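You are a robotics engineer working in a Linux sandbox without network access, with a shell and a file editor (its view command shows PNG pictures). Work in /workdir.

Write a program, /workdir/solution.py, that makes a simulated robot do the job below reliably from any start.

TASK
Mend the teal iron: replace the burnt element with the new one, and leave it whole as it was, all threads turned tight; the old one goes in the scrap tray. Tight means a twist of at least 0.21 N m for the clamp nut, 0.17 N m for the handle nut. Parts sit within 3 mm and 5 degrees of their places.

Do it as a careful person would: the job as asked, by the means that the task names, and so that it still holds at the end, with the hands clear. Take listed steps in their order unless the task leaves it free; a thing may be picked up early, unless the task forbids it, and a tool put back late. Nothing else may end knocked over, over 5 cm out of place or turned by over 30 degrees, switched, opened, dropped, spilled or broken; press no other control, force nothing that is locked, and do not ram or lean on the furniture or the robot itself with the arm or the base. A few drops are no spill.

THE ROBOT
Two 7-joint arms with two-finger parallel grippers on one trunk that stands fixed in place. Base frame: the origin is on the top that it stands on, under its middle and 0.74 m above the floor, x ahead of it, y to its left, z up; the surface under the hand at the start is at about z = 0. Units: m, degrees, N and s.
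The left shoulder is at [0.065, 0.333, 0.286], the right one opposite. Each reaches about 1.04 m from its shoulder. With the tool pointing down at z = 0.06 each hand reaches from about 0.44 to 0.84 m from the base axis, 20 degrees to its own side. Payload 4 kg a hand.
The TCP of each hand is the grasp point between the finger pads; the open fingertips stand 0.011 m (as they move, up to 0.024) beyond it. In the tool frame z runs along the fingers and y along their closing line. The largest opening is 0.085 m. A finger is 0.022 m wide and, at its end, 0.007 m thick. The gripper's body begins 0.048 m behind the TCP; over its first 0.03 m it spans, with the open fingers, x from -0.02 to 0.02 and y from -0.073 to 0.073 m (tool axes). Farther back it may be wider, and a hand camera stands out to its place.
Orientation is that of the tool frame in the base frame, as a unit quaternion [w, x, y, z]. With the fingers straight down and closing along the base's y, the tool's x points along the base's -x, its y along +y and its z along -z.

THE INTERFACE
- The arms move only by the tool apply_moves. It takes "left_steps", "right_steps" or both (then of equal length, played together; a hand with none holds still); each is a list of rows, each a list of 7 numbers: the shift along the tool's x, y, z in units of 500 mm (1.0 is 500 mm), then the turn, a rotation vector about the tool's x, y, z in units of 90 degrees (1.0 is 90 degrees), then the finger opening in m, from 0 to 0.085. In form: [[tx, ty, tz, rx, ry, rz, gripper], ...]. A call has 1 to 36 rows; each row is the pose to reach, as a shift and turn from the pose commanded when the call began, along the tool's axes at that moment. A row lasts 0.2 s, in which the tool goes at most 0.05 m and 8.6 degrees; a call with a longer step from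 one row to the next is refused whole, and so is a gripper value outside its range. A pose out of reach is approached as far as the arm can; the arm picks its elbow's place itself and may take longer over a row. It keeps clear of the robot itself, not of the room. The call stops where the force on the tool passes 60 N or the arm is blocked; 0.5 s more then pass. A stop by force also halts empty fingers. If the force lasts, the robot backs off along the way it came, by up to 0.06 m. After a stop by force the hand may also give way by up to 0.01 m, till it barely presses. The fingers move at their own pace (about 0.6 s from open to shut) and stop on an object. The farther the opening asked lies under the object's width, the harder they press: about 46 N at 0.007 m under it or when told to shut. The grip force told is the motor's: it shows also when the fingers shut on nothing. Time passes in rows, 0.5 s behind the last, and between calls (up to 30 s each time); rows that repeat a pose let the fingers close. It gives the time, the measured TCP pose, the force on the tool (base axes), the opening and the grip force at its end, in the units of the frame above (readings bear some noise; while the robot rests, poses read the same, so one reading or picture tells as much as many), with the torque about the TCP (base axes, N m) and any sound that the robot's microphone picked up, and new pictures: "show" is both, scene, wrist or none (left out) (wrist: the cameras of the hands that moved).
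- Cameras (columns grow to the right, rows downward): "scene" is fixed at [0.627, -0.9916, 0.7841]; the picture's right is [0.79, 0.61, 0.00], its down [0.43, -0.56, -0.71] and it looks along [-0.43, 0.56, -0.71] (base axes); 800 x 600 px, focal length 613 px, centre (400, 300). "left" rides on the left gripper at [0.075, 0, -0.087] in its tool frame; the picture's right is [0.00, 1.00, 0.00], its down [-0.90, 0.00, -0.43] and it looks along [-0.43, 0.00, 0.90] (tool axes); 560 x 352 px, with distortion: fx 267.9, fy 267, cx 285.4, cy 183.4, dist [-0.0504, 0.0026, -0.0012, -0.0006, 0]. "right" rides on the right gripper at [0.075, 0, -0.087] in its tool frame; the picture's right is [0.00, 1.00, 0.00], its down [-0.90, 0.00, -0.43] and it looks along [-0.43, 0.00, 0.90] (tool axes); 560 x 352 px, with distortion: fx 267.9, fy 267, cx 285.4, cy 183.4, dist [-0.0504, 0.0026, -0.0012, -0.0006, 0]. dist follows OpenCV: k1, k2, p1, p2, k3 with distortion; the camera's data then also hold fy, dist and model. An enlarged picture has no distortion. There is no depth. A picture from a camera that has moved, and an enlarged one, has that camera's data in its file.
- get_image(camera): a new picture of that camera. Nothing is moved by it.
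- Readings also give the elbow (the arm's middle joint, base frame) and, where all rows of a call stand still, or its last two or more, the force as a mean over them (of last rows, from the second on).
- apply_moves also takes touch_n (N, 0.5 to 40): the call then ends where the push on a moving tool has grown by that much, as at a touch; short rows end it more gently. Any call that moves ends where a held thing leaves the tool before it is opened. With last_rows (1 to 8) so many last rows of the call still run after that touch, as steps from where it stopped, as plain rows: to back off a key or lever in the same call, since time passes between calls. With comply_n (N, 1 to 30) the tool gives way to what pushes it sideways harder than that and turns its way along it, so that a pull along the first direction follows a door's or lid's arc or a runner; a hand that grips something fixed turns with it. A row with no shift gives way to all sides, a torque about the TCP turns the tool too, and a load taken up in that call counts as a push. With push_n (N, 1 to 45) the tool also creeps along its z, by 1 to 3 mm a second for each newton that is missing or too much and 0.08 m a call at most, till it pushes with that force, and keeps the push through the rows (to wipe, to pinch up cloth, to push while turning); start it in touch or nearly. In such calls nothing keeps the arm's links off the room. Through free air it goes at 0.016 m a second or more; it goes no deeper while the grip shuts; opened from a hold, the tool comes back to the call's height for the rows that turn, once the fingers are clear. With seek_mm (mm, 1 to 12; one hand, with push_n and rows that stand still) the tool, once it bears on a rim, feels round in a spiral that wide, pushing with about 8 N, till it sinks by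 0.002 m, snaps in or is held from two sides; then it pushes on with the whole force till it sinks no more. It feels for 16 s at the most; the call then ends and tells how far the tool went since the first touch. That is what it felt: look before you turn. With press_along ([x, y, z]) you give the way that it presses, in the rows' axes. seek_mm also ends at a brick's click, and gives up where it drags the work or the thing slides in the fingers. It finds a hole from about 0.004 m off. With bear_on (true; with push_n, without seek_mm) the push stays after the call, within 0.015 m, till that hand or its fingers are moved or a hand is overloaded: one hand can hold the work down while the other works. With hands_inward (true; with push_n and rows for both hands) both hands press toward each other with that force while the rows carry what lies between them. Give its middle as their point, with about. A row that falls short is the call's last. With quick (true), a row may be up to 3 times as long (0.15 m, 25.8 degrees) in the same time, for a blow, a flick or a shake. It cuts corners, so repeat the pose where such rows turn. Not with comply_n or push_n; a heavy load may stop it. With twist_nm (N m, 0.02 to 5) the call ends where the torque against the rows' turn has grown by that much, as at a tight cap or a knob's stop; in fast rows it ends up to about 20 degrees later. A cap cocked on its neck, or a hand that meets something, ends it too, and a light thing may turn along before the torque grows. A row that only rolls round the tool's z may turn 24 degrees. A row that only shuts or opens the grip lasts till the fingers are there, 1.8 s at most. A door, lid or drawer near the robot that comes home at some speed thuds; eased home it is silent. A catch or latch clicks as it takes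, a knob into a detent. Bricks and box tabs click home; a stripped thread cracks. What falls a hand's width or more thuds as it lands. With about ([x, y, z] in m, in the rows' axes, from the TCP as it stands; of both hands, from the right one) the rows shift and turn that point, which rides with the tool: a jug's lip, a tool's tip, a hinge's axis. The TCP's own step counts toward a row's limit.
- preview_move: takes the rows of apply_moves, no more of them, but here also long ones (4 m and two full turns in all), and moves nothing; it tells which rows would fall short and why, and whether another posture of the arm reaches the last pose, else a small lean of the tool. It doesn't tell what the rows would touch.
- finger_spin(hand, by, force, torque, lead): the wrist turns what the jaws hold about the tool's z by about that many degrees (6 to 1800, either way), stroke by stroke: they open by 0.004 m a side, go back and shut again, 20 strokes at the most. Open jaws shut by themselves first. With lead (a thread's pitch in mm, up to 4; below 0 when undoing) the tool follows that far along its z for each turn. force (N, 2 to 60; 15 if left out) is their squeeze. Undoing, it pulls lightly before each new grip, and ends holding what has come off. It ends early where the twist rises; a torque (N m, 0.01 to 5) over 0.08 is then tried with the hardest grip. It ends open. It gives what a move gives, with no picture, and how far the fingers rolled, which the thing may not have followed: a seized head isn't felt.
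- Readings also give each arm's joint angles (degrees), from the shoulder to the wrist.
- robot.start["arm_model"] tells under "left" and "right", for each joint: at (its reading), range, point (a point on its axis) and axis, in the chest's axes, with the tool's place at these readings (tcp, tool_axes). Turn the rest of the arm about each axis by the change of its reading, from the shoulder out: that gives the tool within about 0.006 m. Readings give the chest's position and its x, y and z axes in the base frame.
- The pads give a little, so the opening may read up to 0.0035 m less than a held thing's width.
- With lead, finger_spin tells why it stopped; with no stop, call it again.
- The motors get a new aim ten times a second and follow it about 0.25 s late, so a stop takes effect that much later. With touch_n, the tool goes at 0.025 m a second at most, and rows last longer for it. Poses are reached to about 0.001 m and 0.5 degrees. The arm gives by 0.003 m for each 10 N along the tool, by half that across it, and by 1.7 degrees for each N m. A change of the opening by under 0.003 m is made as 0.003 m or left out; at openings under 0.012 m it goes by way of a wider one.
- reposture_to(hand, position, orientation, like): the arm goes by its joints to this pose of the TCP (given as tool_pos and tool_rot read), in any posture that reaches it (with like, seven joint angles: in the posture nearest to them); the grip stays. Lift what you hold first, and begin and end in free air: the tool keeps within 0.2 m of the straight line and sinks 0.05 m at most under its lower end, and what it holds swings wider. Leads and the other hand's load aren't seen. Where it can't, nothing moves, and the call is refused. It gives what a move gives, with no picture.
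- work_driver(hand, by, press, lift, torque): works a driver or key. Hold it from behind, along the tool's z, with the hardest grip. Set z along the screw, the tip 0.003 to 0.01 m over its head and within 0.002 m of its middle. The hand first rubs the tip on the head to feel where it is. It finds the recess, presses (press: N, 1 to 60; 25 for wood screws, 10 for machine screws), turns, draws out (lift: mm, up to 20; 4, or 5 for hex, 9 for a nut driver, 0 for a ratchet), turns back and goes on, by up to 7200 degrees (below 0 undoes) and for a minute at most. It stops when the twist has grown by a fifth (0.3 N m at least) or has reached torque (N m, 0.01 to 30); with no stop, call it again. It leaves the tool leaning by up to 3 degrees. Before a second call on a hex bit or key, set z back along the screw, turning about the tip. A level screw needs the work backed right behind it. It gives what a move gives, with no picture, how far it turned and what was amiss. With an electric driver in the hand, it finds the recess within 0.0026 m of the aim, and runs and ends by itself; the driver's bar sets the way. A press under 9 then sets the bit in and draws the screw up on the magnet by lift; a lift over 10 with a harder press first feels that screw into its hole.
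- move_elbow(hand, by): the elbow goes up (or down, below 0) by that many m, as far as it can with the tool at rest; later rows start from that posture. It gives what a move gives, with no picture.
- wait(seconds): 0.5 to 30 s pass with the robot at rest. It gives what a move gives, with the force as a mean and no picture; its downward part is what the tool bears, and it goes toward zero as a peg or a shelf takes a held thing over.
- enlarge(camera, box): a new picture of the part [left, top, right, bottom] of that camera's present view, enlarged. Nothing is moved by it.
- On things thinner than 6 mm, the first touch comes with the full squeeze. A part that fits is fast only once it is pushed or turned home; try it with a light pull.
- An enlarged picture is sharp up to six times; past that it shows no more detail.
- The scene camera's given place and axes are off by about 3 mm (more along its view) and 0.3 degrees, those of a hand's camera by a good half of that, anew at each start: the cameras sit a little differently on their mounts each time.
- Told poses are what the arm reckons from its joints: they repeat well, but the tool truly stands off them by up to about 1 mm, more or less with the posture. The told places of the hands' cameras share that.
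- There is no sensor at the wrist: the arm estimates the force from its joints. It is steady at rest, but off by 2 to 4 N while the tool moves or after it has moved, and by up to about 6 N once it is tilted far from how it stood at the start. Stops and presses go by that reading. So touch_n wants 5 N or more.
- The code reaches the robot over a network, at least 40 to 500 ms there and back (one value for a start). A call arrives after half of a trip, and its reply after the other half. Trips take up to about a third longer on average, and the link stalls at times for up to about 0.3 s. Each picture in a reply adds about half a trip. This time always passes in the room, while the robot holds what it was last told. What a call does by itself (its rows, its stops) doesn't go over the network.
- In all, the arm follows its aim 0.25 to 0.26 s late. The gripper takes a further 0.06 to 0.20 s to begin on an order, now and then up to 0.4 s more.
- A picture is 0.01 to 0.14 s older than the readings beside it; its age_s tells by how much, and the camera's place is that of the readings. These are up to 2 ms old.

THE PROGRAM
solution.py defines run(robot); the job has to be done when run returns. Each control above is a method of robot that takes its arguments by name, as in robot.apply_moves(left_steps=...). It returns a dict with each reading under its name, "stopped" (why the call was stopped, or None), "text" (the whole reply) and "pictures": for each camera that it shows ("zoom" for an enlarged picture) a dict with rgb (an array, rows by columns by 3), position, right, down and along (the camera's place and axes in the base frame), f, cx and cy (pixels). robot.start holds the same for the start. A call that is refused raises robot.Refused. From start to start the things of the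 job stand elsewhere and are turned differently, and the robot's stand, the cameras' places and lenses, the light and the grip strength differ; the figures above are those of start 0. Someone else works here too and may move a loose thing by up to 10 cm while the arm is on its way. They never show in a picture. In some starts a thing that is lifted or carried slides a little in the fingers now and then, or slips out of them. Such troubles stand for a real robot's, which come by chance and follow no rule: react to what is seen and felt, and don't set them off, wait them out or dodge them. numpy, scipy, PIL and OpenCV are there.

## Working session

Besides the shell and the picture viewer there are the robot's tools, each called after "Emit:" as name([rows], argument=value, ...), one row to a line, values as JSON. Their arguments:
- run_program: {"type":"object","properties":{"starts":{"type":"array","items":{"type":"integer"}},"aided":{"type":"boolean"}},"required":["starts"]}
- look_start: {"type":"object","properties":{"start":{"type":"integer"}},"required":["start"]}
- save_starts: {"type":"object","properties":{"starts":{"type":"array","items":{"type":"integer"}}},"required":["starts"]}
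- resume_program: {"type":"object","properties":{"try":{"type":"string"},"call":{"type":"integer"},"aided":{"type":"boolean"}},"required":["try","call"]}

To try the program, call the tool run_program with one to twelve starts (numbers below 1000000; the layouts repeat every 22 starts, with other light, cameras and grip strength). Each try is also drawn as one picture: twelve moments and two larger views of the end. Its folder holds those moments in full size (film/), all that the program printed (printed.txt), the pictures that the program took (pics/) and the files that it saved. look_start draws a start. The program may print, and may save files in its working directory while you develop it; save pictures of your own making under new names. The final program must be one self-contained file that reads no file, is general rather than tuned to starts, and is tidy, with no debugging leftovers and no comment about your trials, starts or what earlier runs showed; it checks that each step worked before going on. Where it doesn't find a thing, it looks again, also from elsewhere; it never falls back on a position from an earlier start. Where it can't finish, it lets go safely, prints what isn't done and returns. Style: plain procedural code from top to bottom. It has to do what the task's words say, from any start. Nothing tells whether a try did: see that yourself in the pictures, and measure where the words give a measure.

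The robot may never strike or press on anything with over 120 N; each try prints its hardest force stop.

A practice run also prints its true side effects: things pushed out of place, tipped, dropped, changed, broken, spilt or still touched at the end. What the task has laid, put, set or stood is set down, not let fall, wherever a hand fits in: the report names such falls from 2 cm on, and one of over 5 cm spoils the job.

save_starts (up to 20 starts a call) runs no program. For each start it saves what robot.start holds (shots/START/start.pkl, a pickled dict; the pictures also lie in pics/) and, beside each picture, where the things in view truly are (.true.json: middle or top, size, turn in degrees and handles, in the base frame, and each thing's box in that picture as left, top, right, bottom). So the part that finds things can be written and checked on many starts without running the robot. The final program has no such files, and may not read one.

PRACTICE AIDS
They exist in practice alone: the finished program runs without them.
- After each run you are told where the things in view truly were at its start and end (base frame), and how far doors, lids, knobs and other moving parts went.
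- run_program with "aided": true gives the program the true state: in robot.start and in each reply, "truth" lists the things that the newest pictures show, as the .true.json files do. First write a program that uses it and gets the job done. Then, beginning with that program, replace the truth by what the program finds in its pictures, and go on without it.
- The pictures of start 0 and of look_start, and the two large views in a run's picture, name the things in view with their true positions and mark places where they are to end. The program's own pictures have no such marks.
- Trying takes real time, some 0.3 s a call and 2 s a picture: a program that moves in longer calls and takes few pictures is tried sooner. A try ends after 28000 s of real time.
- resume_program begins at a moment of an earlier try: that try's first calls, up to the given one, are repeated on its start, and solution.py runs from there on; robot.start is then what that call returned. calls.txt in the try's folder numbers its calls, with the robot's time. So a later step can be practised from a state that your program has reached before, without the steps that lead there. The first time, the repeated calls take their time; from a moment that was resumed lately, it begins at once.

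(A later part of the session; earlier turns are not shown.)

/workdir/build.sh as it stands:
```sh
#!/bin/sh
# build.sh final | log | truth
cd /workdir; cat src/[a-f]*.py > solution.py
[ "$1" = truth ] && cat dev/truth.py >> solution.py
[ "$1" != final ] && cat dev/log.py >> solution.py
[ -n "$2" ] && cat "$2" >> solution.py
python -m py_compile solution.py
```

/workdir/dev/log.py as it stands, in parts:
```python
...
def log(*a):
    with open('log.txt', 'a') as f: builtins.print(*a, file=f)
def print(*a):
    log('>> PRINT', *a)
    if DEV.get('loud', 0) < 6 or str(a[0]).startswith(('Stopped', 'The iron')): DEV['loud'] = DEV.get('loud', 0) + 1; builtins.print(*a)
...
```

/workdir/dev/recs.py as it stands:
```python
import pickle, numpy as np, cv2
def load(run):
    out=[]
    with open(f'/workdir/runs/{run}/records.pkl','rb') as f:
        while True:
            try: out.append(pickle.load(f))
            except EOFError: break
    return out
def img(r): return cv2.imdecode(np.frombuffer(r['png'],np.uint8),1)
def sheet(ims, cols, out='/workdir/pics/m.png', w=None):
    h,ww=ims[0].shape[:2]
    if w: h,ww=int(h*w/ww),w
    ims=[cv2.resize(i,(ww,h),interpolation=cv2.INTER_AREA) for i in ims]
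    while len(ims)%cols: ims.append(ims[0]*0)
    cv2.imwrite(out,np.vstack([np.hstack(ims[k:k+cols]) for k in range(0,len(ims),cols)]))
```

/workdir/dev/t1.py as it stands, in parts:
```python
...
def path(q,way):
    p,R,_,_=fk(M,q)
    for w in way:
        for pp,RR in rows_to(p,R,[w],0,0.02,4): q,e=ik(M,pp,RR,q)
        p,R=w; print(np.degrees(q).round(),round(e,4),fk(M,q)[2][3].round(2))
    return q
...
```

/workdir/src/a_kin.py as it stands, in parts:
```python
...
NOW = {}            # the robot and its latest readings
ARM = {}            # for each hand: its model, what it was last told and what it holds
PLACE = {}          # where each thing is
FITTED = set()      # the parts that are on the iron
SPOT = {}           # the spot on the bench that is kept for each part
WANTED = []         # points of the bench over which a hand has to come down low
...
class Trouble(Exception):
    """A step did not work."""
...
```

View /workdir/runs/048_start122/film.png

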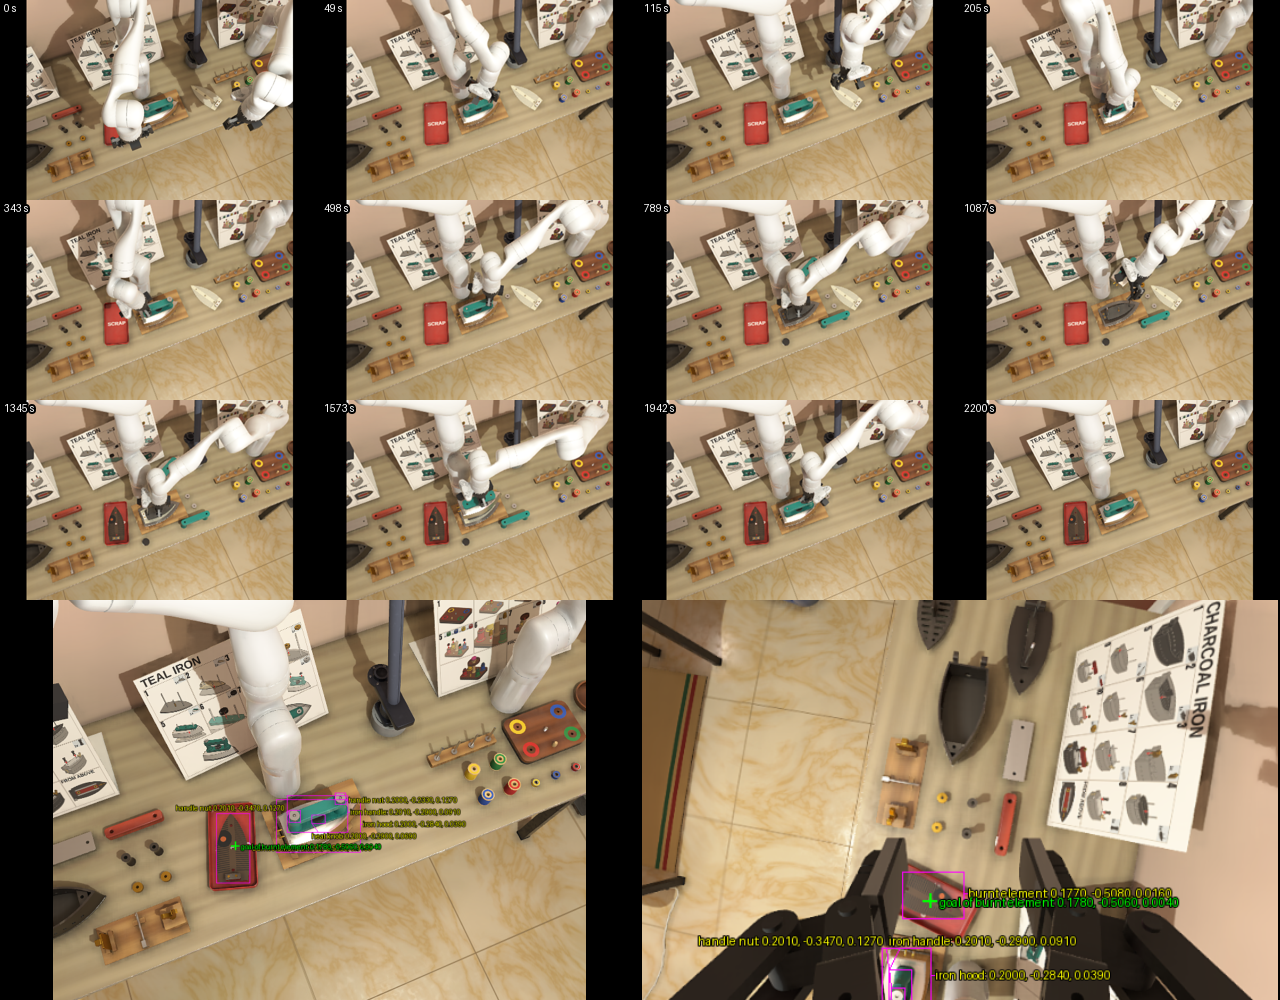

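View /workdir/runs/048_start96/film.png

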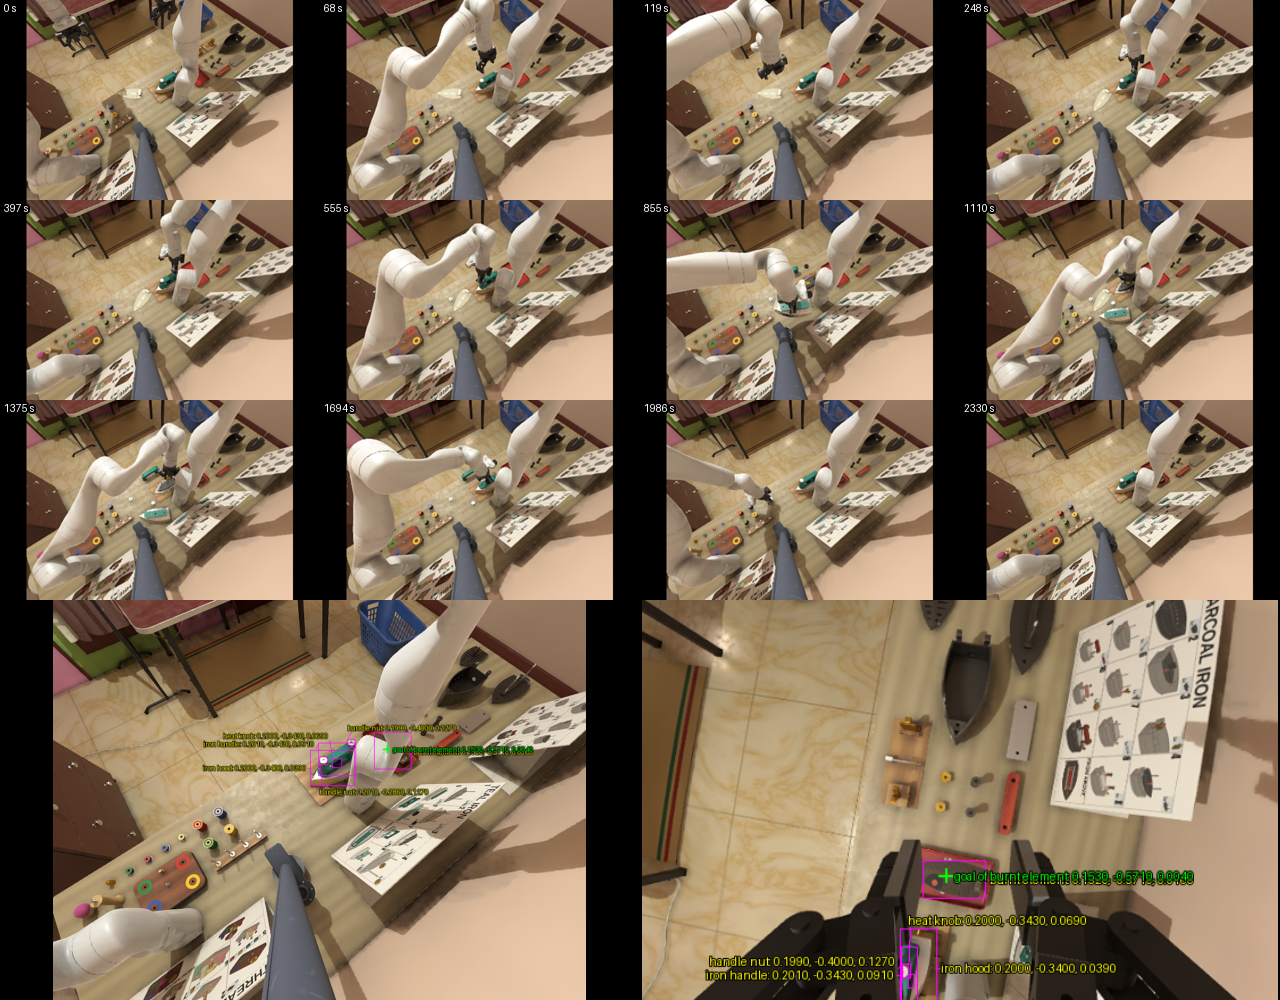

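```bash
cd /workdir; ls runs/048_start122 runs/048_start122/pics | head -30; grep -n "twist" runs/048_start122/calls.txt | tail -8 | cut -c1-300
```

```text
runs/048_start122:
calls.txt
film
film.png
pics
printed.txt
solution.py

runs/048_start122/pics:
000_left.json
000_left.png
000_right.json
000_right.png
000_scene.json
000_scene.png
001_zoom.json
001_zoom.png
006_zoom.json
006_zoom.png
010_zoom.json
010_zoom.png
013_zoom.json
013_zoom.png
015_zoom.json
015_zoom.png
018_zoom.json
018_zoom.png
020_zoom.json
020_zoom.png
023_zoom.json
```

Emit:
run_program(starts=[125,93,97,129,131,127,123])

```text
start 125: the program ran to its end; ended at 2247 s after 805 calls; force stops 0; side effects: none; picture: runs/049_start125/film.png
truly, at the start (base frame, m): new element middle [0.233, -0.271, 0.012], turned -151.0 degrees; iron hood middle [0.15, -0.538, 0.039], turned 90.0 degrees; iron handle middle [0.15, -0.542, 0.091], turned 90.0 degrees; heat knob middle [0.15, -0.542, 0.069], turned 90.0 degrees; handle nut middle [0.15, -0.599, 0.127], turned 90.0 degrees; handle nut middle [0.15, -0.485, 0.127], turned 90.0 degrees; scrap tray top [0.193, -0.788, 0.004], turned 86.0 degrees; grip pillar middle [0.07, -0.93, 0.023], turned -90.0 degrees; scrap tray middle [0.193, -0.788, 0.011], turned 86.0 degrees; brass nut middle [0.14, -0.93, 0.007], turned -90.0 degrees; cockerel latch middle [0.24, -0.94, 0.037], turned 90.0 degrees; wooden grip middle [-0.015, -0.965, 0.012], turned 90.0 degrees; grip pillar middle [0.07, -1.0, 0.023], turned -90.0 degrees; brass nut middle [0.14, -1.0, 0.007], turned -90.0 degrees; blue reel middle [0.25, -0.12, 0.021], turned -90.0 degrees; red reel middle [0.25, -0.045, 0.021], turned -90.0 degrees
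truly, at the end (base frame, m): new element middle [0.151, -0.541, 0.027], turned 90.0 degrees; iron hood middle [0.151, -0.539, 0.039], turned 90.0 degrees; iron handle middle [0.151, -0.543, 0.091], turned 90.0 degrees; heat knob middle [0.151, -0.543, 0.069], turned 89.0 degrees; handle nut middle [0.151, -0.6, 0.127], turned 76.0 degrees; handle nut middle [0.151, -0.486, 0.127], turned 63.0 degrees; burnt element middle [0.191, -0.791, 0.016], turned 176.0 degrees; scrap tray top [0.193, -0.788, 0.004], turned 86.0 degrees
The iron is mended.

start 93: the program ran to its end; ended at 2032 s after 646 calls; force stops 0; side effects: none; picture: runs/049_start93/film.png
truly, at the start (base frame, m): new element middle [0.404, -0.089, 0.012], turned -116.0 degrees; iron hood middle [0.487, -0.274, 0.039], turned 135.0 degrees; iron handle middle [0.489, -0.277, 0.091], turned 135.0 degrees; heat knob middle [0.489, -0.277, 0.069], turned 135.0 degrees; handle nut middle [0.53, -0.317, 0.127], turned 135.0 degrees; handle nut middle [0.449, -0.237, 0.127], turned 135.0 degrees; scrap tray top [0.692, -0.435, 0.004], turned 156.0 degrees; leaflet middle [0.353, -0.528, 0.133], turned 133.0 degrees; soleplate middle [0.481, -0.269, 0.07], turned 135.0 degrees; reel pin middle [0.205, -0.057, 0.044], turned -45.0 degrees; blue reel middle [0.262, 0.092, 0.021], turned -45.0 degrees; reel pin middle [0.17, -0.021, 0.044], turned -45.0 degrees; yellow reel middle [0.209, 0.039, 0.021], turned -45.0 degrees; reel pin middle [0.134, 0.014, 0.044], turned -45.0 degrees
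truly, at the end (base frame, m): new element middle [0.486, -0.272, 0.028], turned 136.0 degrees; iron hood middle [0.486, -0.272, 0.039], turned 136.0 degrees; iron handle middle [0.489, -0.274, 0.091], turned 136.0 degrees; heat knob middle [0.489, -0.275, 0.069], turned 136.0 degrees; handle nut middle [0.53, -0.315, 0.127], turned 111.0 degrees; handle nut middle [0.448, -0.236, 0.127], turned 116.0 degrees; burnt element middle [0.694, -0.433, 0.016], turned -114.0 degrees; scrap tray top [0.692, -0.435, 0.004], turned 156.0 degrees
The iron is mended.

start 97: the program ran to its end; ended at 2340 s after 747 calls; force stops 0; side effects: none; picture: runs/049_start97/film.png
truly, at the start (base frame, m): new element middle [0.311, -0.116, 0.012], turned 81.0 degrees; iron hood middle [0.2, -0.338, 0.039], turned 90.0 degrees; iron handle middle [0.2, -0.342, 0.091], turned 90.0 degrees; heat knob middle [0.2, -0.342, 0.069], turned 90.0 degrees; handle nut middle [0.2, -0.399, 0.127], turned 90.0 degrees; handle nut middle [0.2, -0.285, 0.127], turned 90.0 degrees; scrap tray top [0.215, -0.552, 0.004], turned 85.0 degrees; blue reel middle [0.3, 0.08, 0.021], turned -90.0 degrees; scrap tray middle [0.215, -0.552, 0.011], turned 85.0 degrees; red reel middle [0.3, 0.155, 0.021], turned -90.0 degrees; hinge pin middle [0.291, -0.82, 0.012], turned 90.0 degrees; reel pin middle [0.155, 0.015, 0.044], turned -90.0 degrees; reel pin middle [0.155, 0.065, 0.044], turned -90.0 degrees
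truly, at the end (base frame, m): new element middle [0.202, -0.339, 0.027], turned 90.0 degrees; iron hood middle [0.201, -0.338, 0.039], turned 90.0 degrees; iron handle middle [0.201, -0.344, 0.091], turned 90.0 degrees; heat knob middle [0.201, -0.343, 0.069], turned 89.0 degrees; handle nut middle [0.201, -0.4, 0.127], turned -28.0 degrees; handle nut middle [0.201, -0.286, 0.127], turned 68.0 degrees; burnt element middle [0.215, -0.554, 0.016], turned 176.0 degrees; scrap tray top [0.215, -0.552, 0.004], turned 85.0 degrees
The iron is mended.

start 129: the program ran to its end; ended at 2210 s after 697 calls; force stops 0; side effects: none; picture: runs/049_start129/film.png
truly, at the start (base frame, m): new element middle [0.212, -0.02, 0.012], turned -180.0 degrees; iron hood middle [0.2, -0.288, 0.039], turned 90.0 degrees; iron handle middle [0.2, -0.292, 0.091], turned 90.0 degrees; heat knob middle [0.2, -0.292, 0.069], turned 90.0 degrees; handle nut middle [0.2, -0.349, 0.127], turned 90.0 degrees; handle nut middle [0.2, -0.235, 0.127], turned 90.0 degrees; scrap tray top [0.162, -0.549, 0.004], turned 85.0 degrees; cockerel latch middle [0.29, -0.69, 0.037], turned 90.0 degrees; soleplate middle [0.2, -0.281, 0.07], turned 90.0 degrees; scrap tray middle [0.162, -0.549, 0.011], turned 85.0 degrees; blue reel middle [0.3, 0.13, 0.021], turned -90.0 degrees
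truly, at the end (base frame, m): new element middle [0.199, -0.289, 0.027], turned 89.0 degrees; iron hood middle [0.199, -0.287, 0.039], turned 89.0 degrees; iron handle middle [0.2, -0.291, 0.091], turned 89.0 degrees; heat knob middle [0.199, -0.291, 0.069], turned 89.0 degrees; handle nut middle [0.198, -0.348, 0.127], turned 57.0 degrees; handle nut middle [0.2, -0.234, 0.127], turned 68.0 degrees; burnt element middle [0.162, -0.549, 0.016], turned 175.0 degrees; scrap tray top [0.162, -0.549, 0.004], turned 85.0 degrees
Trying again, as the fingers did not close on the front nut.
The iron is mended.

start 131: the program ran to its end; ended at 2114 s after 623 calls; force stops 0; side effects: none; picture: runs/049_start131/film.png
truly, at the start (base frame, m): new element middle [0.468, -0.088, 0.012], turned -43.0 degrees; iron hood middle [0.486, -0.275, 0.039], turned 135.0 degrees; iron handle middle [0.489, -0.278, 0.091], turned 135.0 degrees; heat knob middle [0.489, -0.278, 0.069], turned 135.0 degrees; handle nut middle [0.529, -0.318, 0.127], turned 135.0 degrees; handle nut middle [0.449, -0.238, 0.127], turned 135.0 degrees; scrap tray top [0.629, -0.468, 0.004], turned 154.0 degrees; leaflet middle [0.308, -0.506, 0.133], turned 135.0 degrees; reel pin middle [0.205, -0.057, 0.044], turned -45.0 degrees; blue reel middle [0.261, 0.091, 0.021], turned -45.0 degrees; soleplate middle [0.481, -0.27, 0.07], turned 135.0 degrees; yellow reel middle [0.208, 0.038, 0.021], turned -45.0 degrees; reel pin middle [0.169, -0.022, 0.044], turned -45.0 degrees
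truly, at the end (base frame, m): new element middle [0.485, -0.275, 0.028], turned 135.0 degrees; iron hood middle [0.484, -0.273, 0.039], turned 135.0 degrees; iron handle middle [0.487, -0.275, 0.091], turned 134.0 degrees; heat knob middle [0.487, -0.277, 0.069], turned 134.0 degrees; handle nut middle [0.526, -0.318, 0.127], turned 108.0 degrees; handle nut middle [0.447, -0.236, 0.127], turned 109.0 degrees; burnt element middle [0.628, -0.47, 0.016], turned 65.0 degrees; scrap tray top [0.629, -0.468, 0.004], turned 154.0 degrees
The iron is mended.

start 127: the program ran to its end; ended at 2206 s after 825 calls; force stops 0; side effects: none; picture: runs/049_start127/film.png
truly, at the start (base frame, m): new element middle [0.269, -0.297, 0.012], turned 79.0 degrees; iron hood middle [0.15, -0.538, 0.039], turned 90.0 degrees; iron handle middle [0.15, -0.542, 0.091], turned 90.0 degrees; heat knob middle [0.15, -0.542, 0.069], turned 90.0 degrees; handle nut middle [0.15, -0.599, 0.127], turned 90.0 degrees; handle nut middle [0.15, -0.485, 0.127], turned 90.0 degrees; scrap tray top [0.146, -0.774, 0.004], turned 105.0 degrees; scrap tray middle [0.146, -0.774, 0.011], turned 105.0 degrees; soleplate middle [0.15, -0.531, 0.07], turned 90.0 degrees; red reel middle [0.25, -0.045, 0.021], turned -90.0 degrees; yellow bobbin middle [0.26, 0.025, 0.006], turned -90.0 degrees; grip pillar middle [0.07, -0.93, 0.023], turned -90.0 degrees; blue reel middle [0.25, -0.12, 0.021], turned -90.0 degrees; brass nut middle [0.14, -0.93, 0.007], turned -90.0 degrees; cockerel latch middle [0.24, -0.94, 0.037], turned 90.0 degrees; leaflet middle [-0.185, -0.41, 0.133], turned 87.0 degrees
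truly, at the end (base frame, m): iron hood middle [0.152, -0.536, 0.039], turned 90.0 degrees; iron handle middle [0.152, -0.54, 0.091], turned 90.0 degrees; heat knob middle [0.15, -0.54, 0.069], turned 90.0 degrees; handle nut middle [0.151, -0.597, 0.127], turned 64.0 degrees; handle nut middle [0.15, -0.483, 0.127], turned 61.0 degrees; burnt element middle [0.145, -0.775, 0.016], turned 14.0 degrees; scrap tray top [0.146, -0.774, 0.004], turned 105.0 degrees
The iron is mended.

start 123: the program ran to its end; ended at 64 s after 22 calls; force stops 0; side effects: none; picture: runs/049_start123/film.png
truly, at the start (base frame, m): new element middle [0.226, -0.286, 0.012], turned 46.0 degrees; iron hood middle [0.15, -0.538, 0.039], turned 90.0 degrees; iron handle middle [0.15, -0.542, 0.091], turned 90.0 degrees; heat knob middle [0.15, -0.542, 0.069], turned 90.0 degrees; handle nut middle [0.15, -0.599, 0.127], turned 90.0 degrees; handle nut middle [0.15, -0.485, 0.127], turned 90.0 degrees; scrap tray top [0.117, -0.762, 0.004], turned 68.0 degrees; scrap tray middle [0.117, -0.762, 0.011], turned 68.0 degrees; soleplate middle [0.15, -0.531, 0.07], turned 90.0 degrees; leaflet middle [-0.156, -0.515, 0.133], turned 99.0 degrees; grip pillar middle [0.07, -0.93, 0.023], turned -90.0 degrees; red reel middle [0.25, -0.045, 0.021], turned -90.0 degrees; brass nut middle [0.14, -0.93, 0.007], turned -90.0 degrees; yellow bobbin middle [0.26, 0.025, 0.006], turned -90.0 degrees; blue reel middle [0.25, -0.12, 0.021], turned -90.0 degrees; cockerel latch middle [0.24, -0.94, 0.037], turned 90.0 degrees
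truly, at the end (base frame, m): new element middle [0.226, -0.286, 0.012], turned 46.0 degrees; iron hood middle [0.15, -0.538, 0.039], turned 90.0 degrees; iron handle middle [0.15, -0.542, 0.091], turned 90.0 degrees; heat knob middle [0.15, -0.542, 0.069], turned 90.0 degrees; handle nut middle [0.15, -0.599, 0.127], turned 90.0 degrees; handle nut middle [0.15, -0.485, 0.127], turned 90.0 degrees; scrap tray top [0.117, -0.762, 0.004], turned 68.0 degrees; soleplate middle [0.15, -0.531, 0.07], turned 90.0 degrees; leaflet middle [-0.156, -0.515, 0.133], turned 99.0 degrees; scrap tray middle [0.117, -0.762, 0.011], turned 68.0 degrees; reel pin middle [0.105, -0.185, 0.044], turned -90.0 degrees; reel pin middle [0.105, -0.135, 0.044], turned -90.0 degrees; yellow reel middle [0.175, -0.12, 0.021], turned -90.0 degrees; blue reel middle [0.25, -0.12, 0.021], turned -90.0 degrees; reel pin middle [0.105, -0.085, 0.044], turned -90.0 degrees
Stopped, as no free way for the left arm. Not done: take the rear nut off; take the front nut off; take the handle off; take the knob off; take the hood off; take the clamp nut off; take the plate off; scrap the burnt element; fit the new element; fit the plate; fit the clamp nut; fit the hood; fit the knob; fit the handle; fit the front nut; fit the rear nut.
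```

```bash
cd /workdir; cat runs/049_start123/calls.txt | cut -c1-250; tail -45 runs/049_start97/calls.txt | cut -c1-200
```

```text
1 0.2 s enlarge
2 14.2 s reposture_to
3 19.8 s reposture_to
4 20.1 s enlarge
5 23.2 s reposture_to
6 26.1 s reposture_to
7 28.5 s reposture_to
8 36.5 s reposture_to
9 37.5 s apply_moves
10 37.8 s enlarge
11 39.8 s reposture_to
12 40.1 s enlarge
13 44.6 s reposture_to
14 44.9 s enlarge
15 49.3 s reposture_to
16 49.7 s enlarge
17 54.1 s reposture_to
18 54.4 s enlarge
19 58.7 s reposture_to
20 59.0 s enlarge
21 63.5 s reposture_to
22 63.9 s enlarge
702 2222.9 s apply_moves
703 2228.7 s apply_moves
704 2230.2 s apply_moves
705 2231.7 s apply_moves
706 2234.0 s reposture_to
707 2235.0 s apply_moves
708 2235.2 s enlarge
709 2236.4 s apply_moves
710 2239.6 s apply_moves
711 2240.7 s apply_moves
712 2245.2 s apply_moves
713 2251.1 s apply_moves
714 2255.5 s apply_moves
715 2261.7 s apply_moves
716 2266.4 s apply_moves
717 2272.2 s apply_moves
718 2273.6 s apply_moves
719 2275.1 s apply_moves
720 2277.4 s reposture_to
721 2278.4 s apply_moves
722 2278.6 s enlarge
723 2280.0 s apply_moves
724 2283.2 s apply_moves
725 2284.4 s apply_moves
726 2288.8 s apply_moves
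727 2294.5 s apply_moves
728 2298.9 s apply_moves
729 2304.8 s apply_moves
730 2308.5 s apply_moves
731 2313.1 s apply_moves
732 2314.4 s apply_moves
733 2316.0 s apply_moves
734 2318.3 s reposture_to
735 2319.3 s apply_moves
736 2319.6 s enlarge
737 2320.8 s apply_moves
738 2324.0 s apply_moves
739 2325.3 s apply_moves
740 2326.4 s apply_moves
741 2329.0 s apply_moves
742 2330.1 s apply_moves
743 2332.3 s apply_moves
744 2333.7 s apply_moves
745 2335.4 s apply_moves
746 2339.9 s reposture_to
```

View /workdir/runs/049_start123/film.png

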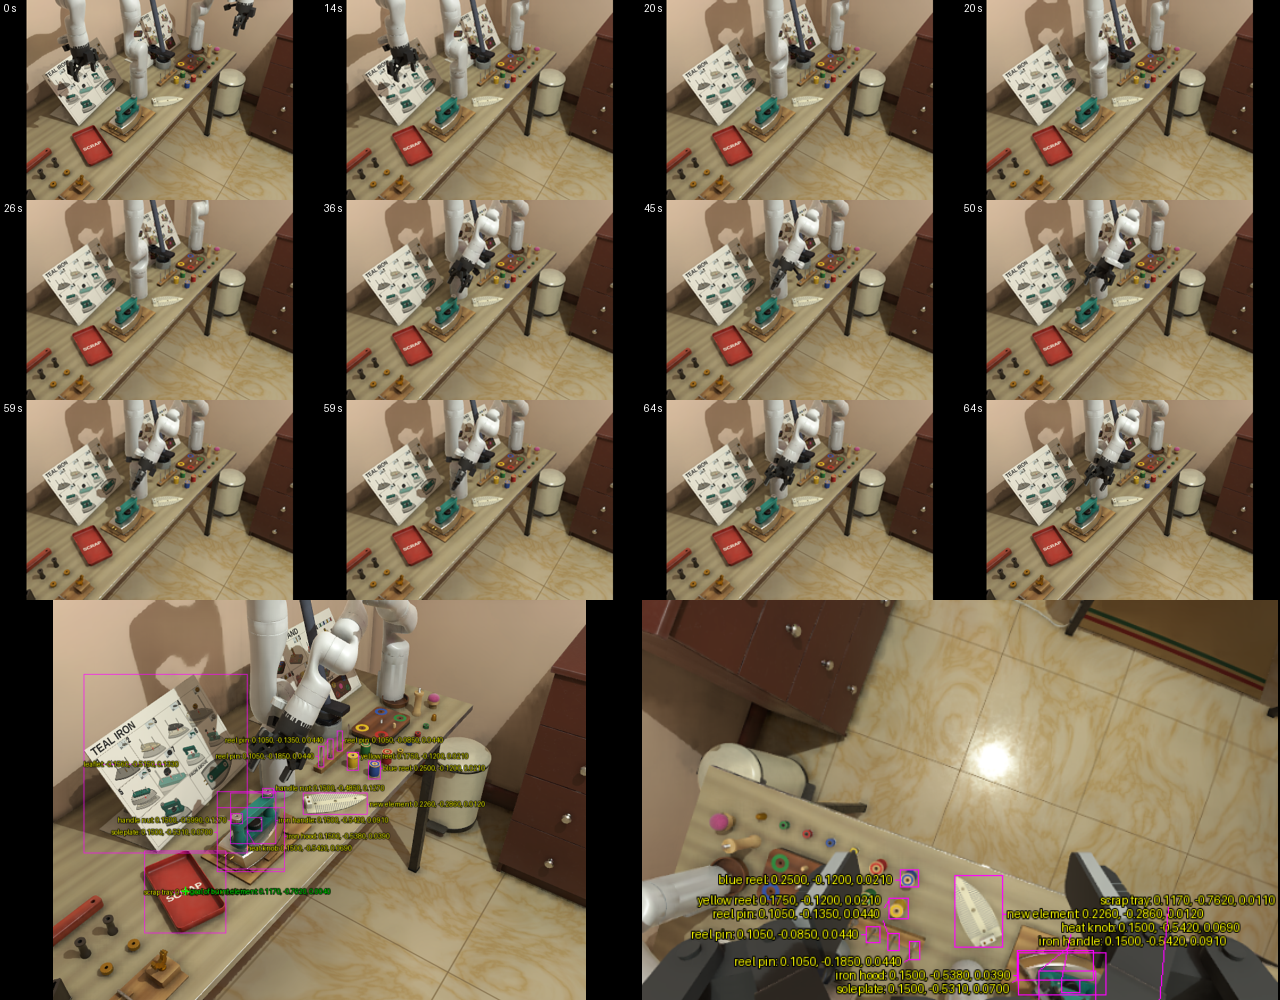

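```bash
cd /workdir; cat > dev/x_survey.py <<'EOF'

_plan_travel = plan_travel
def plan_travel(hand, goal, cloud):
    t = time.process_time()
    try: return _plan_travel(hand, goal, cloud)
    except Trouble:
        pickle.dump(dict(hand=hand, goal=goal, cloud=cloud, PLACE=PLACE, FITTED=FITTED, SPOT=SPOT, WANTED=WANTED, ARM=ARM, NOW={k: v for k, v in NOW.items() if k not in ('robot', 'pictures')}), open('travel.pkl', 'wb')); raise
    finally: log('plan_travel', time.process_time() - t)
def make_room(): raise Trouble('survey only')
EOF
./build.sh log dev/x_survey.py; python - <<'EOF'
import sys; sys.path.insert(0,'/workdir/dev')
from recs import *
for run in ('047_start72','047_start68'):
    print(run)
    for r in load(run):
        n=[(t['centre'][1],t['centre'][2],t['yaw'],t['size']) for t in r['truth'] or [] if t['name']=='handle nut']
        if r['name'] in('rear nut','front nut'): print(round(r['time']),r['name'],n)
EOF
```

```text
047_start72
173 rear nut [(-0.599, 0.127, 90.0, [0.025, 0.025, 0.014]), (-0.485, 0.127, 90.0, [0.025, 0.025, 0.014])]
384 rear nut [(-0.6, 0.133, 89.0, [0.025, 0.025, 0.014]), (-0.486, 0.127, 90.0, [0.025, 0.025, 0.014])]
407 rear nut [(-0.412, 0.007, 87.0, [0.025, 0.025, 0.014]), (-0.486, 0.127, 90.0, [0.025, 0.025, 0.014])]
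423 front nut [(-0.412, 0.007, 87.0, [0.025, 0.025, 0.014]), (-0.486, 0.127, 90.0, [0.025, 0.025, 0.014])]
592 front nut [(-0.412, 0.007, 87.0, [0.025, 0.025, 0.014]), (-0.486, 0.133, 26.0, [0.025, 0.025, 0.014])]
635 front nut [(-0.412, 0.007, 87.0, [0.025, 0.025, 0.014]), (-0.486, 0.133, 83.0, [0.025, 0.025, 0.014])]
660 front nut [(-0.412, 0.007, 87.0, [0.025, 0.025, 0.014]), (-0.692, 0.007, 82.0, [0.025, 0.025, 0.014])]
1691 front nut [(-0.412, 0.007, 87.0, [0.025, 0.025, 0.014]), (-0.692, 0.007, 82.0, [0.025, 0.025, 0.014])]
1730 front nut [(-0.412, 0.007, 87.0, [0.025, 0.025, 0.014]), (-0.486, 0.133, 81.0, [0.025, 0.025, 0.014])]
1783 front nut [(-0.412, 0.007, 87.0, [0.025, 0.025, 0.014]), (-0.486, 0.131, -122.0, [0.025, 0.025, 0.014])]
1828 front nut [(-0.412, 0.007, 87.0, [0.025, 0.025, 0.014]), (-0.486, 0.13, 176.0, [0.025, 0.025, 0.014])]
1861 front nut [(-0.412, 0.007, 87.0, [0.025, 0.025, 0.014]), (-0.486, 0.129, -106.0, [0.025, 0.025, 0.014])]
1884 front nut [(-0.412, 0.007, 87.0, [0.025, 0.025, 0.014]), (-0.486, 0.129, 113.0, [0.025, 0.025, 0.014])]
1905 front nut [(-0.412, 0.007, 87.0, [0.025, 0.025, 0.014]), (-0.486, 0.129, -29.0, [0.025, 0.025, 0.014])]
1927 front nut [(-0.412, 0.007, 87.0, [0.025, 0.025, 0.014]), (-0.486, 0.128, -168.0, [0.025, 0.025, 0.014])]
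1948 front nut [(-0.412, 0.007, 87.0, [0.025, 0.025, 0.014]), (-0.486, 0.128, 51.0, [0.025, 0.025, 0.014])]
1971 front nut [(-0.412, 0.007, 87.0, [0.025, 0.025, 0.014]), (-0.486, 0.127, -90.0, [0.025, 0.025, 0.014])]
1992 front nut [(-0.412, 0.007, 87.0, [0.025, 0.025, 0.014]), (-0.486, 0.127, 128.0, [0.025, 0.025, 0.014])]
2011 front nut [(-0.412, 0.007, 87.0, [0.025, 0.025, 0.014]), (-0.486, 0.127, 53.0, [0.025, 0.025, 0.014])]
2027 front nut [(-0.412, 0.007, 87.0, [0.025, 0.025, 0.014]), (-0.486, 0.127, 51.0, [0.025, 0.025, 0.014])]
2046 rear nut [(-0.412, 0.007, 87.0, [0.025, 0.025, 0.014]), (-0.486, 0.127, 51.0, [0.025, 0.025, 0.014])]
2077 rear nut [(-0.6, 0.133, 87.0, [0.025, 0.025, 0.014]), (-0.486, 0.127, 51.0, [0.025, 0.025, 0.014])]
047_start68
220 rear nut [(-0.399, 0.127, 90.0, [0.025, 0.025, 0.014]), (-0.285, 0.127, 90.0, [0.025, 0.025, 0.014])]
244 rear nut [(-0.399, 0.127, -130.0, [0.025, 0.025, 0.014]), (-0.285, 0.127, 89.0, [0.025, 0.025, 0.014])]
277 rear nut [(-0.4, 0.128, 106.0, [0.025, 0.025, 0.014]), (-0.286, 0.127, 89.0, [0.025, 0.025, 0.014])]
481 rear nut [(-0.4, 0.133, 104.0, [0.025, 0.025, 0.014]), (-0.286, 0.127, 89.0, [0.025, 0.025, 0.014])]
508 rear nut [(-0.011, 0.007, 105.0, [0.025, 0.025, 0.014]), (-0.286, 0.127, 89.0, [0.025, 0.025, 0.014])]
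519 front nut [(-0.011, 0.007, 105.0, [0.025, 0.025, 0.014]), (-0.286, 0.127, 89.0, [0.025, 0.025, 0.014])]
730 front nut [(-0.011, 0.007, 105.0, [0.025, 0.025, 0.014]), (-0.286, 0.133, 94.0, [0.025, 0.025, 0.014])]
755 front nut [(-0.011, 0.007, 105.0, [0.025, 0.025, 0.014]), (-0.171, 0.007, 96.0, [0.025, 0.025, 0.014])]
1972 front nut [(-0.011, 0.007, 105.0, [0.025, 0.025, 0.014]), (-0.171, 0.007, 96.0, [0.025, 0.025, 0.014])]
2012 front nut [(-0.011, 0.007, 105.0, [0.025, 0.025, 0.014]), (-0.284, 0.133, 96.0, [0.025, 0.025, 0.014])]
2223 rear nut [(-0.011, 0.007, 105.0, [0.025, 0.025, 0.014]), (-0.284, 0.127, 71.0, [0.025, 0.025, 0.014])]
2271 rear nut [(-0.398, 0.133, 104.0, [0.025, 0.025, 0.014]), (-0.284, 0.127, 71.0, [0.025, 0.025, 0.014])]
2294 rear nut [(-0.398, 0.133, -15.0, [0.025, 0.025, 0.014]), (-0.284, 0.127, 70.0, [0.025, 0.025, 0.014])]
2353 rear nut [(-0.398, 0.131, 145.0, [0.025, 0.025, 0.014]), (-0.284, 0.127, 70.0, [0.025, 0.025, 0.014])]
2376 rear nut [(-0.398, 0.131, 6.0, [0.025, 0.025, 0.014]), (-0.284, 0.127, 69.0, [0.025, 0.025, 0.014])]
2400 rear nut [(-0.397, 0.13, -135.0, [0.025, 0.025, 0.014]), (-0.283, 0.127, 69.0, [0.025, 0.025, 0.014])]
2424 rear nut [(-0.397, 0.13, 85.0, [0.025, 0.025, 0.014]), (-0.283, 0.127, 69.0, [0.025, 0.025, 0.014])]
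2449 rear nut [(-0.397, 0.13, -54.0, [0.025, 0.025, 0.014]), (-0.283, 0.127, 69.0, [0.025, 0.025, 0.014])]
2493 rear nut [(-0.397, 0.129, -57.0, [0.025, 0.025, 0.014]), (-0.283, 0.127, 69.0, [0.025, 0.025, 0.014])]
2516 rear nut [(-0.398, 0.128, -177.0, [0.025, 0.025, 0.014]), (-0.284, 0.127, 69.0, [0.025, 0.025, 0.014])]
```

Emit:
run_program(starts=[123], aided=true)

```text
start 123: the program ran to its end; ended at 162 s after 55 calls; force stops 0; side effects: none; picture: runs/050_start123/film.png
truly, at the start (base frame, m): new element middle [0.226, -0.286, 0.012], turned 46.0 degrees; iron hood middle [0.15, -0.538, 0.039], turned 90.0 degrees; iron handle middle [0.15, -0.542, 0.091], turned 90.0 degrees; heat knob middle [0.15, -0.542, 0.069], turned 90.0 degrees; handle nut middle [0.15, -0.599, 0.127], turned 90.0 degrees; handle nut middle [0.15, -0.485, 0.127], turned 90.0 degrees; scrap tray top [0.117, -0.762, 0.004], turned 68.0 degrees; scrap tray middle [0.117, -0.762, 0.011], turned 68.0 degrees; soleplate middle [0.15, -0.531, 0.07], turned 90.0 degrees; leaflet middle [-0.156, -0.515, 0.133], turned 99.0 degrees; grip pillar middle [0.07, -0.93, 0.023], turned -90.0 degrees; red reel middle [0.25, -0.045, 0.021], turned -90.0 degrees; brass nut middle [0.14, -0.93, 0.007], turned -90.0 degrees; yellow bobbin middle [0.26, 0.025, 0.006], turned -90.0 degrees; blue reel middle [0.25, -0.12, 0.021], turned -90.0 degrees; cockerel latch middle [0.24, -0.94, 0.037], turned 90.0 degrees
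truly, at the end (base frame, m): new element middle [0.226, -0.286, 0.012], turned 46.0 degrees; iron hood middle [0.15, -0.538, 0.039], turned 90.0 degrees; iron handle middle [0.15, -0.542, 0.091], turned 90.0 degrees; heat knob middle [0.15, -0.542, 0.069], turned 90.0 degrees; handle nut middle [0.15, -0.599, 0.127], turned 90.0 degrees; handle nut middle [0.15, -0.485, 0.127], turned 90.0 degrees; scrap tray top [0.117, -0.762, 0.004], turned 68.0 degrees; reel pin middle [0.105, -0.185, 0.044], turned -90.0 degrees; blue reel middle [0.25, -0.12, 0.021], turned -90.0 degrees; yellow reel middle [0.175, -0.12, 0.021], turned -90.0 degrees; reel pin middle [0.105, -0.135, 0.044], turned -90.0 degrees; reel pin middle [0.105, -0.085, 0.044], turned -90.0 degrees; red reel middle [0.25, -0.045, 0.021], turned -90.0 degrees; green reel middle [0.175, -0.045, 0.021], turned -90.0 degrees; reel pin middle [0.105, -0.035, 0.044], turned -90.0 degrees; soleplate middle [0.15, -0.531, 0.07], turned 90.0 degrees
Stopped, as survey only. Not done: take the rear nut off; take the front nut off; take the handle off; take the knob off; take the hood off; take the clamp nut off; take the plate off; scrap the burnt element; fit the new element; fit the plate; fit the clamp nut; fit the hood; fit the knob; fit the handle; fit the front nut; fit the rear nut.
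```

```bash
cd /workdir; python - <<'EOF'
import glob
for run in ['049_start97','048_start96','047_start68']:
    L=[l.split() for l in open(f'runs/{run}/calls.txt')]
    t=[float(l[1]) for l in L]; k=[l[3] for l in L]
    s=''
    for i in range(len(L)-175,len(L)):
        s+= {'reposture_to':' | R','enlarge':'E'}.get(k[i],'%.1f'%(t[i]-t[i-1]))+' '
    print(run,s,'\n')
EOF
grep -n "twist" runs/047_start68/log.txt | tail -24 | cut -c1-250
```

```text
049_start97 1.1 1.2 6.5 1.3 1.6  | R  | R  | R 1.5 E  | R  | R 0.9 E 1.4 6.6 1.2 7.1 2.8 1.4 1.2 1.2 1.1 2.3 1.7 1.5  | R  | R 1.0 E 1.4 3.1 1.4 4.3 6.6 5.2 6.4 4.8 7.0 4.4 6.6 6.0 6.0 4.8 5.7 5.1 6.0 4.4 6.0 4.4 6.6 4.4 6.3 6.4 6.3 4.4 5.9 4.5 6.0 4.4 6.0 4.8 6.0 3.8 4.6 1.1 3.3 1.2 2.6 1.2 1.6  | R  | R 1.2 E  | R 0.9 E 1.2 6.5 1.3 7.1 3.9 1.5 1.1 1.2 1.2 2.0 1.1 1.5  | R 1.0 E 1.4 3.1 1.4 4.3 6.4 1.4 1.5  | R 0.9 E 1.3 3.1 1.4 4.3 6.2 4.3 6.0 4.4 6.1 4.4 6.0 6.0 6.2 1.1 1.6  | R 0.9 E 1.3 3.2 1.3 5.2 6.0 4.5 5.9 5.3 5.7 4.5 5.8 1.5 1.5  | R 1.0 E 1.2 3.2 1.1 4.5 5.9 4.4 6.2 4.7 5.8 1.4 1.5  | R 1.0 E 1.4 3.2 1.2 4.4 5.7 4.4 5.9 3.7 4.6 1.3 1.6  | R 1.0 E 1.2 3.2 1.3 1.1 2.6 1.1 2.2 1.4 1.7  | R  

048_start96 6.0 5.0 5.8 5.4 5.6 4.2 6.2 6.2 5.8 4.2 5.8 6.1 6.8 5.0 6.6 4.2 5.6 4.2 5.8 3.3 4.6 1.0 2.0 0.9 2.6 1.3 1.3  | R 0.8 E  | R 0.7 E 1.1 6.3 1.2 6.9 3.4 1.2 0.9 1.0 1.0 2.0 1.0 1.3  | R  | R 1.0 E 1.1 3.0 1.4 5.4 6.2 4.3 6.2 4.1 4.1 7.0 5.9 1.3 1.3  | R 0.8 E 1.2 3.0 1.1 4.3 5.8 4.6 6.2 1.0 1.4  | R 0.7 E 1.1 3.0 1.2 4.1 6.0 4.4 6.2 1.2 1.4  | R 0.8 E 1.1 3.0 1.2 5.4 5.7 1.2 1.4  | R 0.8 E 1.0 3.0 1.2 4.2 5.7 1.2 1.4  | R 0.8 E 1.0 2.9 1.2 3.2 3.6 4.2 4.6 1.0 1.5  | R 0.8 E 1.0 3.0 1.2 4.2 6.0 1.1 1.4  | R 0.7 E 1.1 3.0 1.2 4.8 5.2 1.0 1.4  | R 0.8 E 1.1 2.9 1.2 4.6 5.6 5.2 4.8 5.0 5.8 1.0 1.4  | R 0.8 E 1.1 3.0 1.1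 5.6 5.2 1.0 1.4  | R 0.8 E 1.0 3.0 1.1 1.3 2.4 1.8 2.8 1.4 1.4  | R  

047_start68 1.0 E 1.5 3.2 1.5 4.8 5.2 6.1 6.2 5.7 6.6 5.7 6.7 5.6 5.9 5.8 6.3 4.4 6.1 4.2 5.1 4.8 5.9 4.9 6.2 4.6 6.0 4.9 4.2 4.6 6.0 4.7 5.6 4.9 6.0 5.3 6.0 3.1 4.2 2.6 3.4 1.3 2.3 1.5 1.7  | R 1.0 E  | R 1.0 E 1.5 6.5 1.5 7.1 4.2 1.4 1.5 1.2 1.2 2.3 1.2 1.6  | R  | R 1.3 E 1.5 3.2 1.3 4.4 5.9 1.4 1.7  | R 1.0 E 1.5 3.3 1.4 4.5 6.6 4.6 5.8 5.3 6.2 6.1 6.5 1.3 1.6  | R 1.0 E 1.5 3.2 1.4 4.5 6.0 1.3 1.6  | R 1.0 E 1.5 3.2 1.4 5.7 6.4 1.5 1.6  | R 1.1 E 1.5 3.3 1.4 4.8 6.5 1.3 1.6  | R 1.0 E 1.5 3.2 1.4 4.5 6.8 1.3 1.6  | R 1.1 E 1.4 3.3 1.4 4.2 6.1 4.9 6.1 4.0 6.3 1.2 1.6  | R 1.0 E 1.5 3.3 1.5 4.0 6.0 1.5 1.6  | R 1.1 E 1.4 3.2 1.5 4.0 6.0 4.5 6.1 4.0 6.1 3.6 5.2 1.4 2.6 1.4 2.9 1.4 1.6  | R  

793:674 [2176] l apply18 {'twist_nm': 0.3} p[0.1986, -0.2846, 0.1478] a[-48.8, 0.0, 179.7] F[-0.7, 0.2, 0.5] T0.23 w0.0248 q[67, 54, -25, 55, 21, 75, -40]  
795:676 [2187] l apply18 {'twist_nm': 0.3} p[0.1988, -0.2847, 0.1474] a[-48.8, -0.0, 179.9] F[-0.4, 0.9, -0.4] T0.27 w0.0248 q[67, 54, -25, 55, 20, 75, -39]  
797:678 [2196] l apply18 {'twist_nm': 0.3} p[0.1982, -0.2851, 0.1471] a[17.2, 0.1, 179.9] F[0.3, 3.5, 1.2] T0.32 w0.0243 q[73, 52, -11, 55, 9, 73, -99] row 11 (left hand): the torque grew by the amount asked 
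799:680 [2203] l apply18 {'twist_nm': 0.3} p[0.2003, -0.2847, 0.1466] a[58.0, 0.0, 180.0] F[1.3, 0.1, 0.0] T0.08 w0.024 q[77, 52, -1, 55, 1, 73, -135] row 5 (left hand): the torque grew by the amount asked 
801:682 [2208] l apply18 {'twist_nm': 0.3} p[0.1985, -0.2846, 0.1465] a[86.0, -0.0, 179.8] F[-1.2, -1.9, 0.2] T0.12 w0.024 q[80, 51, 6, 56, -5, 73, -161] row 3 (left hand): the torque grew by the amount asked 
842:711 [2282] r apply16 {'twist_nm': 0.3} p[0.2002, -0.3986, 0.1532] a[-80.7, 3.9, 179.8] F[6.9, 1.8, 5.0] T0.13 w0.0248 q[-58, -4, -24, 144, -6, 42, -42]  
853:721 [2305] r apply18 {'twist_nm': 0.3} p[0.1993, -0.3996, 0.1532] a[-90.5, 9.3, 179.9] F[4.8, 3.6, 5.4] T0.21 w0.0248 q[-52, -1, -10, 143, -10, 45, -42]  
855:723 [2316] r apply18 {'twist_nm': 0.3} p[0.1986, -0.4, 0.1526] a[-90.6, 9.1, 180.0] F[5.0, 2.2, 2.1] T0.12 w0.0248 q[-46, -1, -5, 143, -10, 44, -42]  
857:725 [2327] r apply18 {'twist_nm': 0.3} p[0.1988, -0.4001, 0.1521] a[-90.7, 8.9, 179.8] F[2.4, 1.7, 1.0] T0.1 w0.024 q[-41, -1, 0, 144, -10, 44, -42]  
859:727 [2340] r apply18 {'twist_nm': 0.3} p[0.1986, -0.4006, 0.1516] a[-90.5, 9.0, 179.9] F[2.5, 1.6, 1.1] T0.11 w0.0248 q[-37, -1, 4, 144, -10, 44, -42]  
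870:737 [2364] r apply18 {'twist_nm': 0.3} p[0.1977, -0.3998, 0.1516] a[-90.4, 9.1, 180.0] F[5.9, 2.3, 2.2] T0.15 w0.0248 q[-50, -1, -8, 144, -10, 44, -41]  
881:747 [2388] r apply18 {'twist_nm': 0.3} p[0.1978, -0.3996, 0.1514] a[-90.8, 8.8, 179.9] F[6.3, 1.9, 1.9] T0.17 w0.0243 q[-48, -1, -7, 144, -10, 44, -42]  
892:757 [2412] r apply18 {'twist_nm': 0.3} p[0.1979, -0.3997, 0.151] a[-90.7, 9.1, 180.1] F[7.0, 4.5, 0.3] T0.19 w0.0248 q[-50, -1, -9, 144, -10, 44, -41]  
903:767 [2435] r apply18 {'twist_nm': 0.3} p[0.1976, -0.3996, 0.1511] a[-90.8, 9.0, 180.0] F[8.9, 5.3, 1.7] T0.16 w0.0248 q[-49, -1, -8, 144, -10, 44, -42]  
914:777 [2459] r apply16 {'twist_nm': 0.3} p[0.1983, -0.3987, 0.1503] a[-80.9, 9.2, 179.8] F[6.6, 5.7, 2.5] T0.17 w0.0248 q[-24, -1, 15, 144, -8, 44, -35]  
916:779 [2470] r apply16 {'twist_nm': 0.3} p[0.198, -0.3987, 0.15] a[-81.0, 9.3, 179.9] F[7.1, 6.1, 2.0] T0.24 w0.0248 q[-24, -1, 16, 144, -8, 44, -35]  
918:781 [2480] r apply16 {'twist_nm': 0.3} p[0.198, -0.3993, 0.1497] a[-80.7, 9.2, 179.9] F[7.4, 6.2, 0.6] T0.1 w0.0248 q[-23, 0, 16, 144, -8, 44, -35]  
929:791 [2503] r apply16 {'twist_nm': 0.3} p[0.198, -0.3989, 0.1494] a[-80.7, 9.4, 180.0] F[8.3, 7.1, 0.9] T0.04 w0.0248 q[-22, 0, 17, 144, -9, 44, -35]  
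940:801 [2527] r apply16 {'twist_nm': 0.3} p[0.1983, -0.3994, 0.149] a[-80.9, 9.2, 179.8] F[7.0, 6.5, 2.1] T0.09 w0.0248 q[-46, 0, -6, 143, -9, 44, -35]  
942:803 [2537] r apply16 {'twist_nm': 0.3} p[0.1983, -0.3987, 0.1488] a[-80.8, 9.4, 179.9] F[6.2, 7.4, 2.4] T-0.01 w0.0248 q[-41, 0, -2, 143, -9, 44, -35]  
944:805 [2548] r apply16 {'twist_nm': 0.3} p[0.1981, -0.3989, 0.1482] a[-80.6, 9.3, 180.1] F[6.9, 5.8, 1.7] T0.24 w0.0243 q[-38, 0, 2, 144, -9, 44, -34]  
946:807 [2557] r apply16 {'twist_nm': 0.3} p[0.1992, -0.3989, 0.1483] a[-52.7, 8.9, 179.9] F[3.5, 2.1, 2.4] T-0.05 w0.0243 q[-32, 2, 1, 142, -4, 45, -17] row 14 (right hand): the torque grew by the amount asked 
948:809 [2564] r apply16 {'twist_nm': 0.3} p[0.199, -0.3963, 0.1475] a[33.8, 9.2, 179.8] F[3.5, 1.5, 1.2] T-0.28 w0.024 q[-22, 0, -9, 144, 10, 43, 39] row 3 (right hand): the torque grew by the amount asked 
950:811 [2568] r apply16 {'twist_nm': 0.3} p[0.1988, -0.3964, 0.1482] a[28.6, 9.0, 179.9] F[3.0, -0.9, 1.5] T-0.26 w0.024 q[-22, 0, -8, 143, 9, 44, 36] row 3 (right hand): the torque grew by the amount asked 
```

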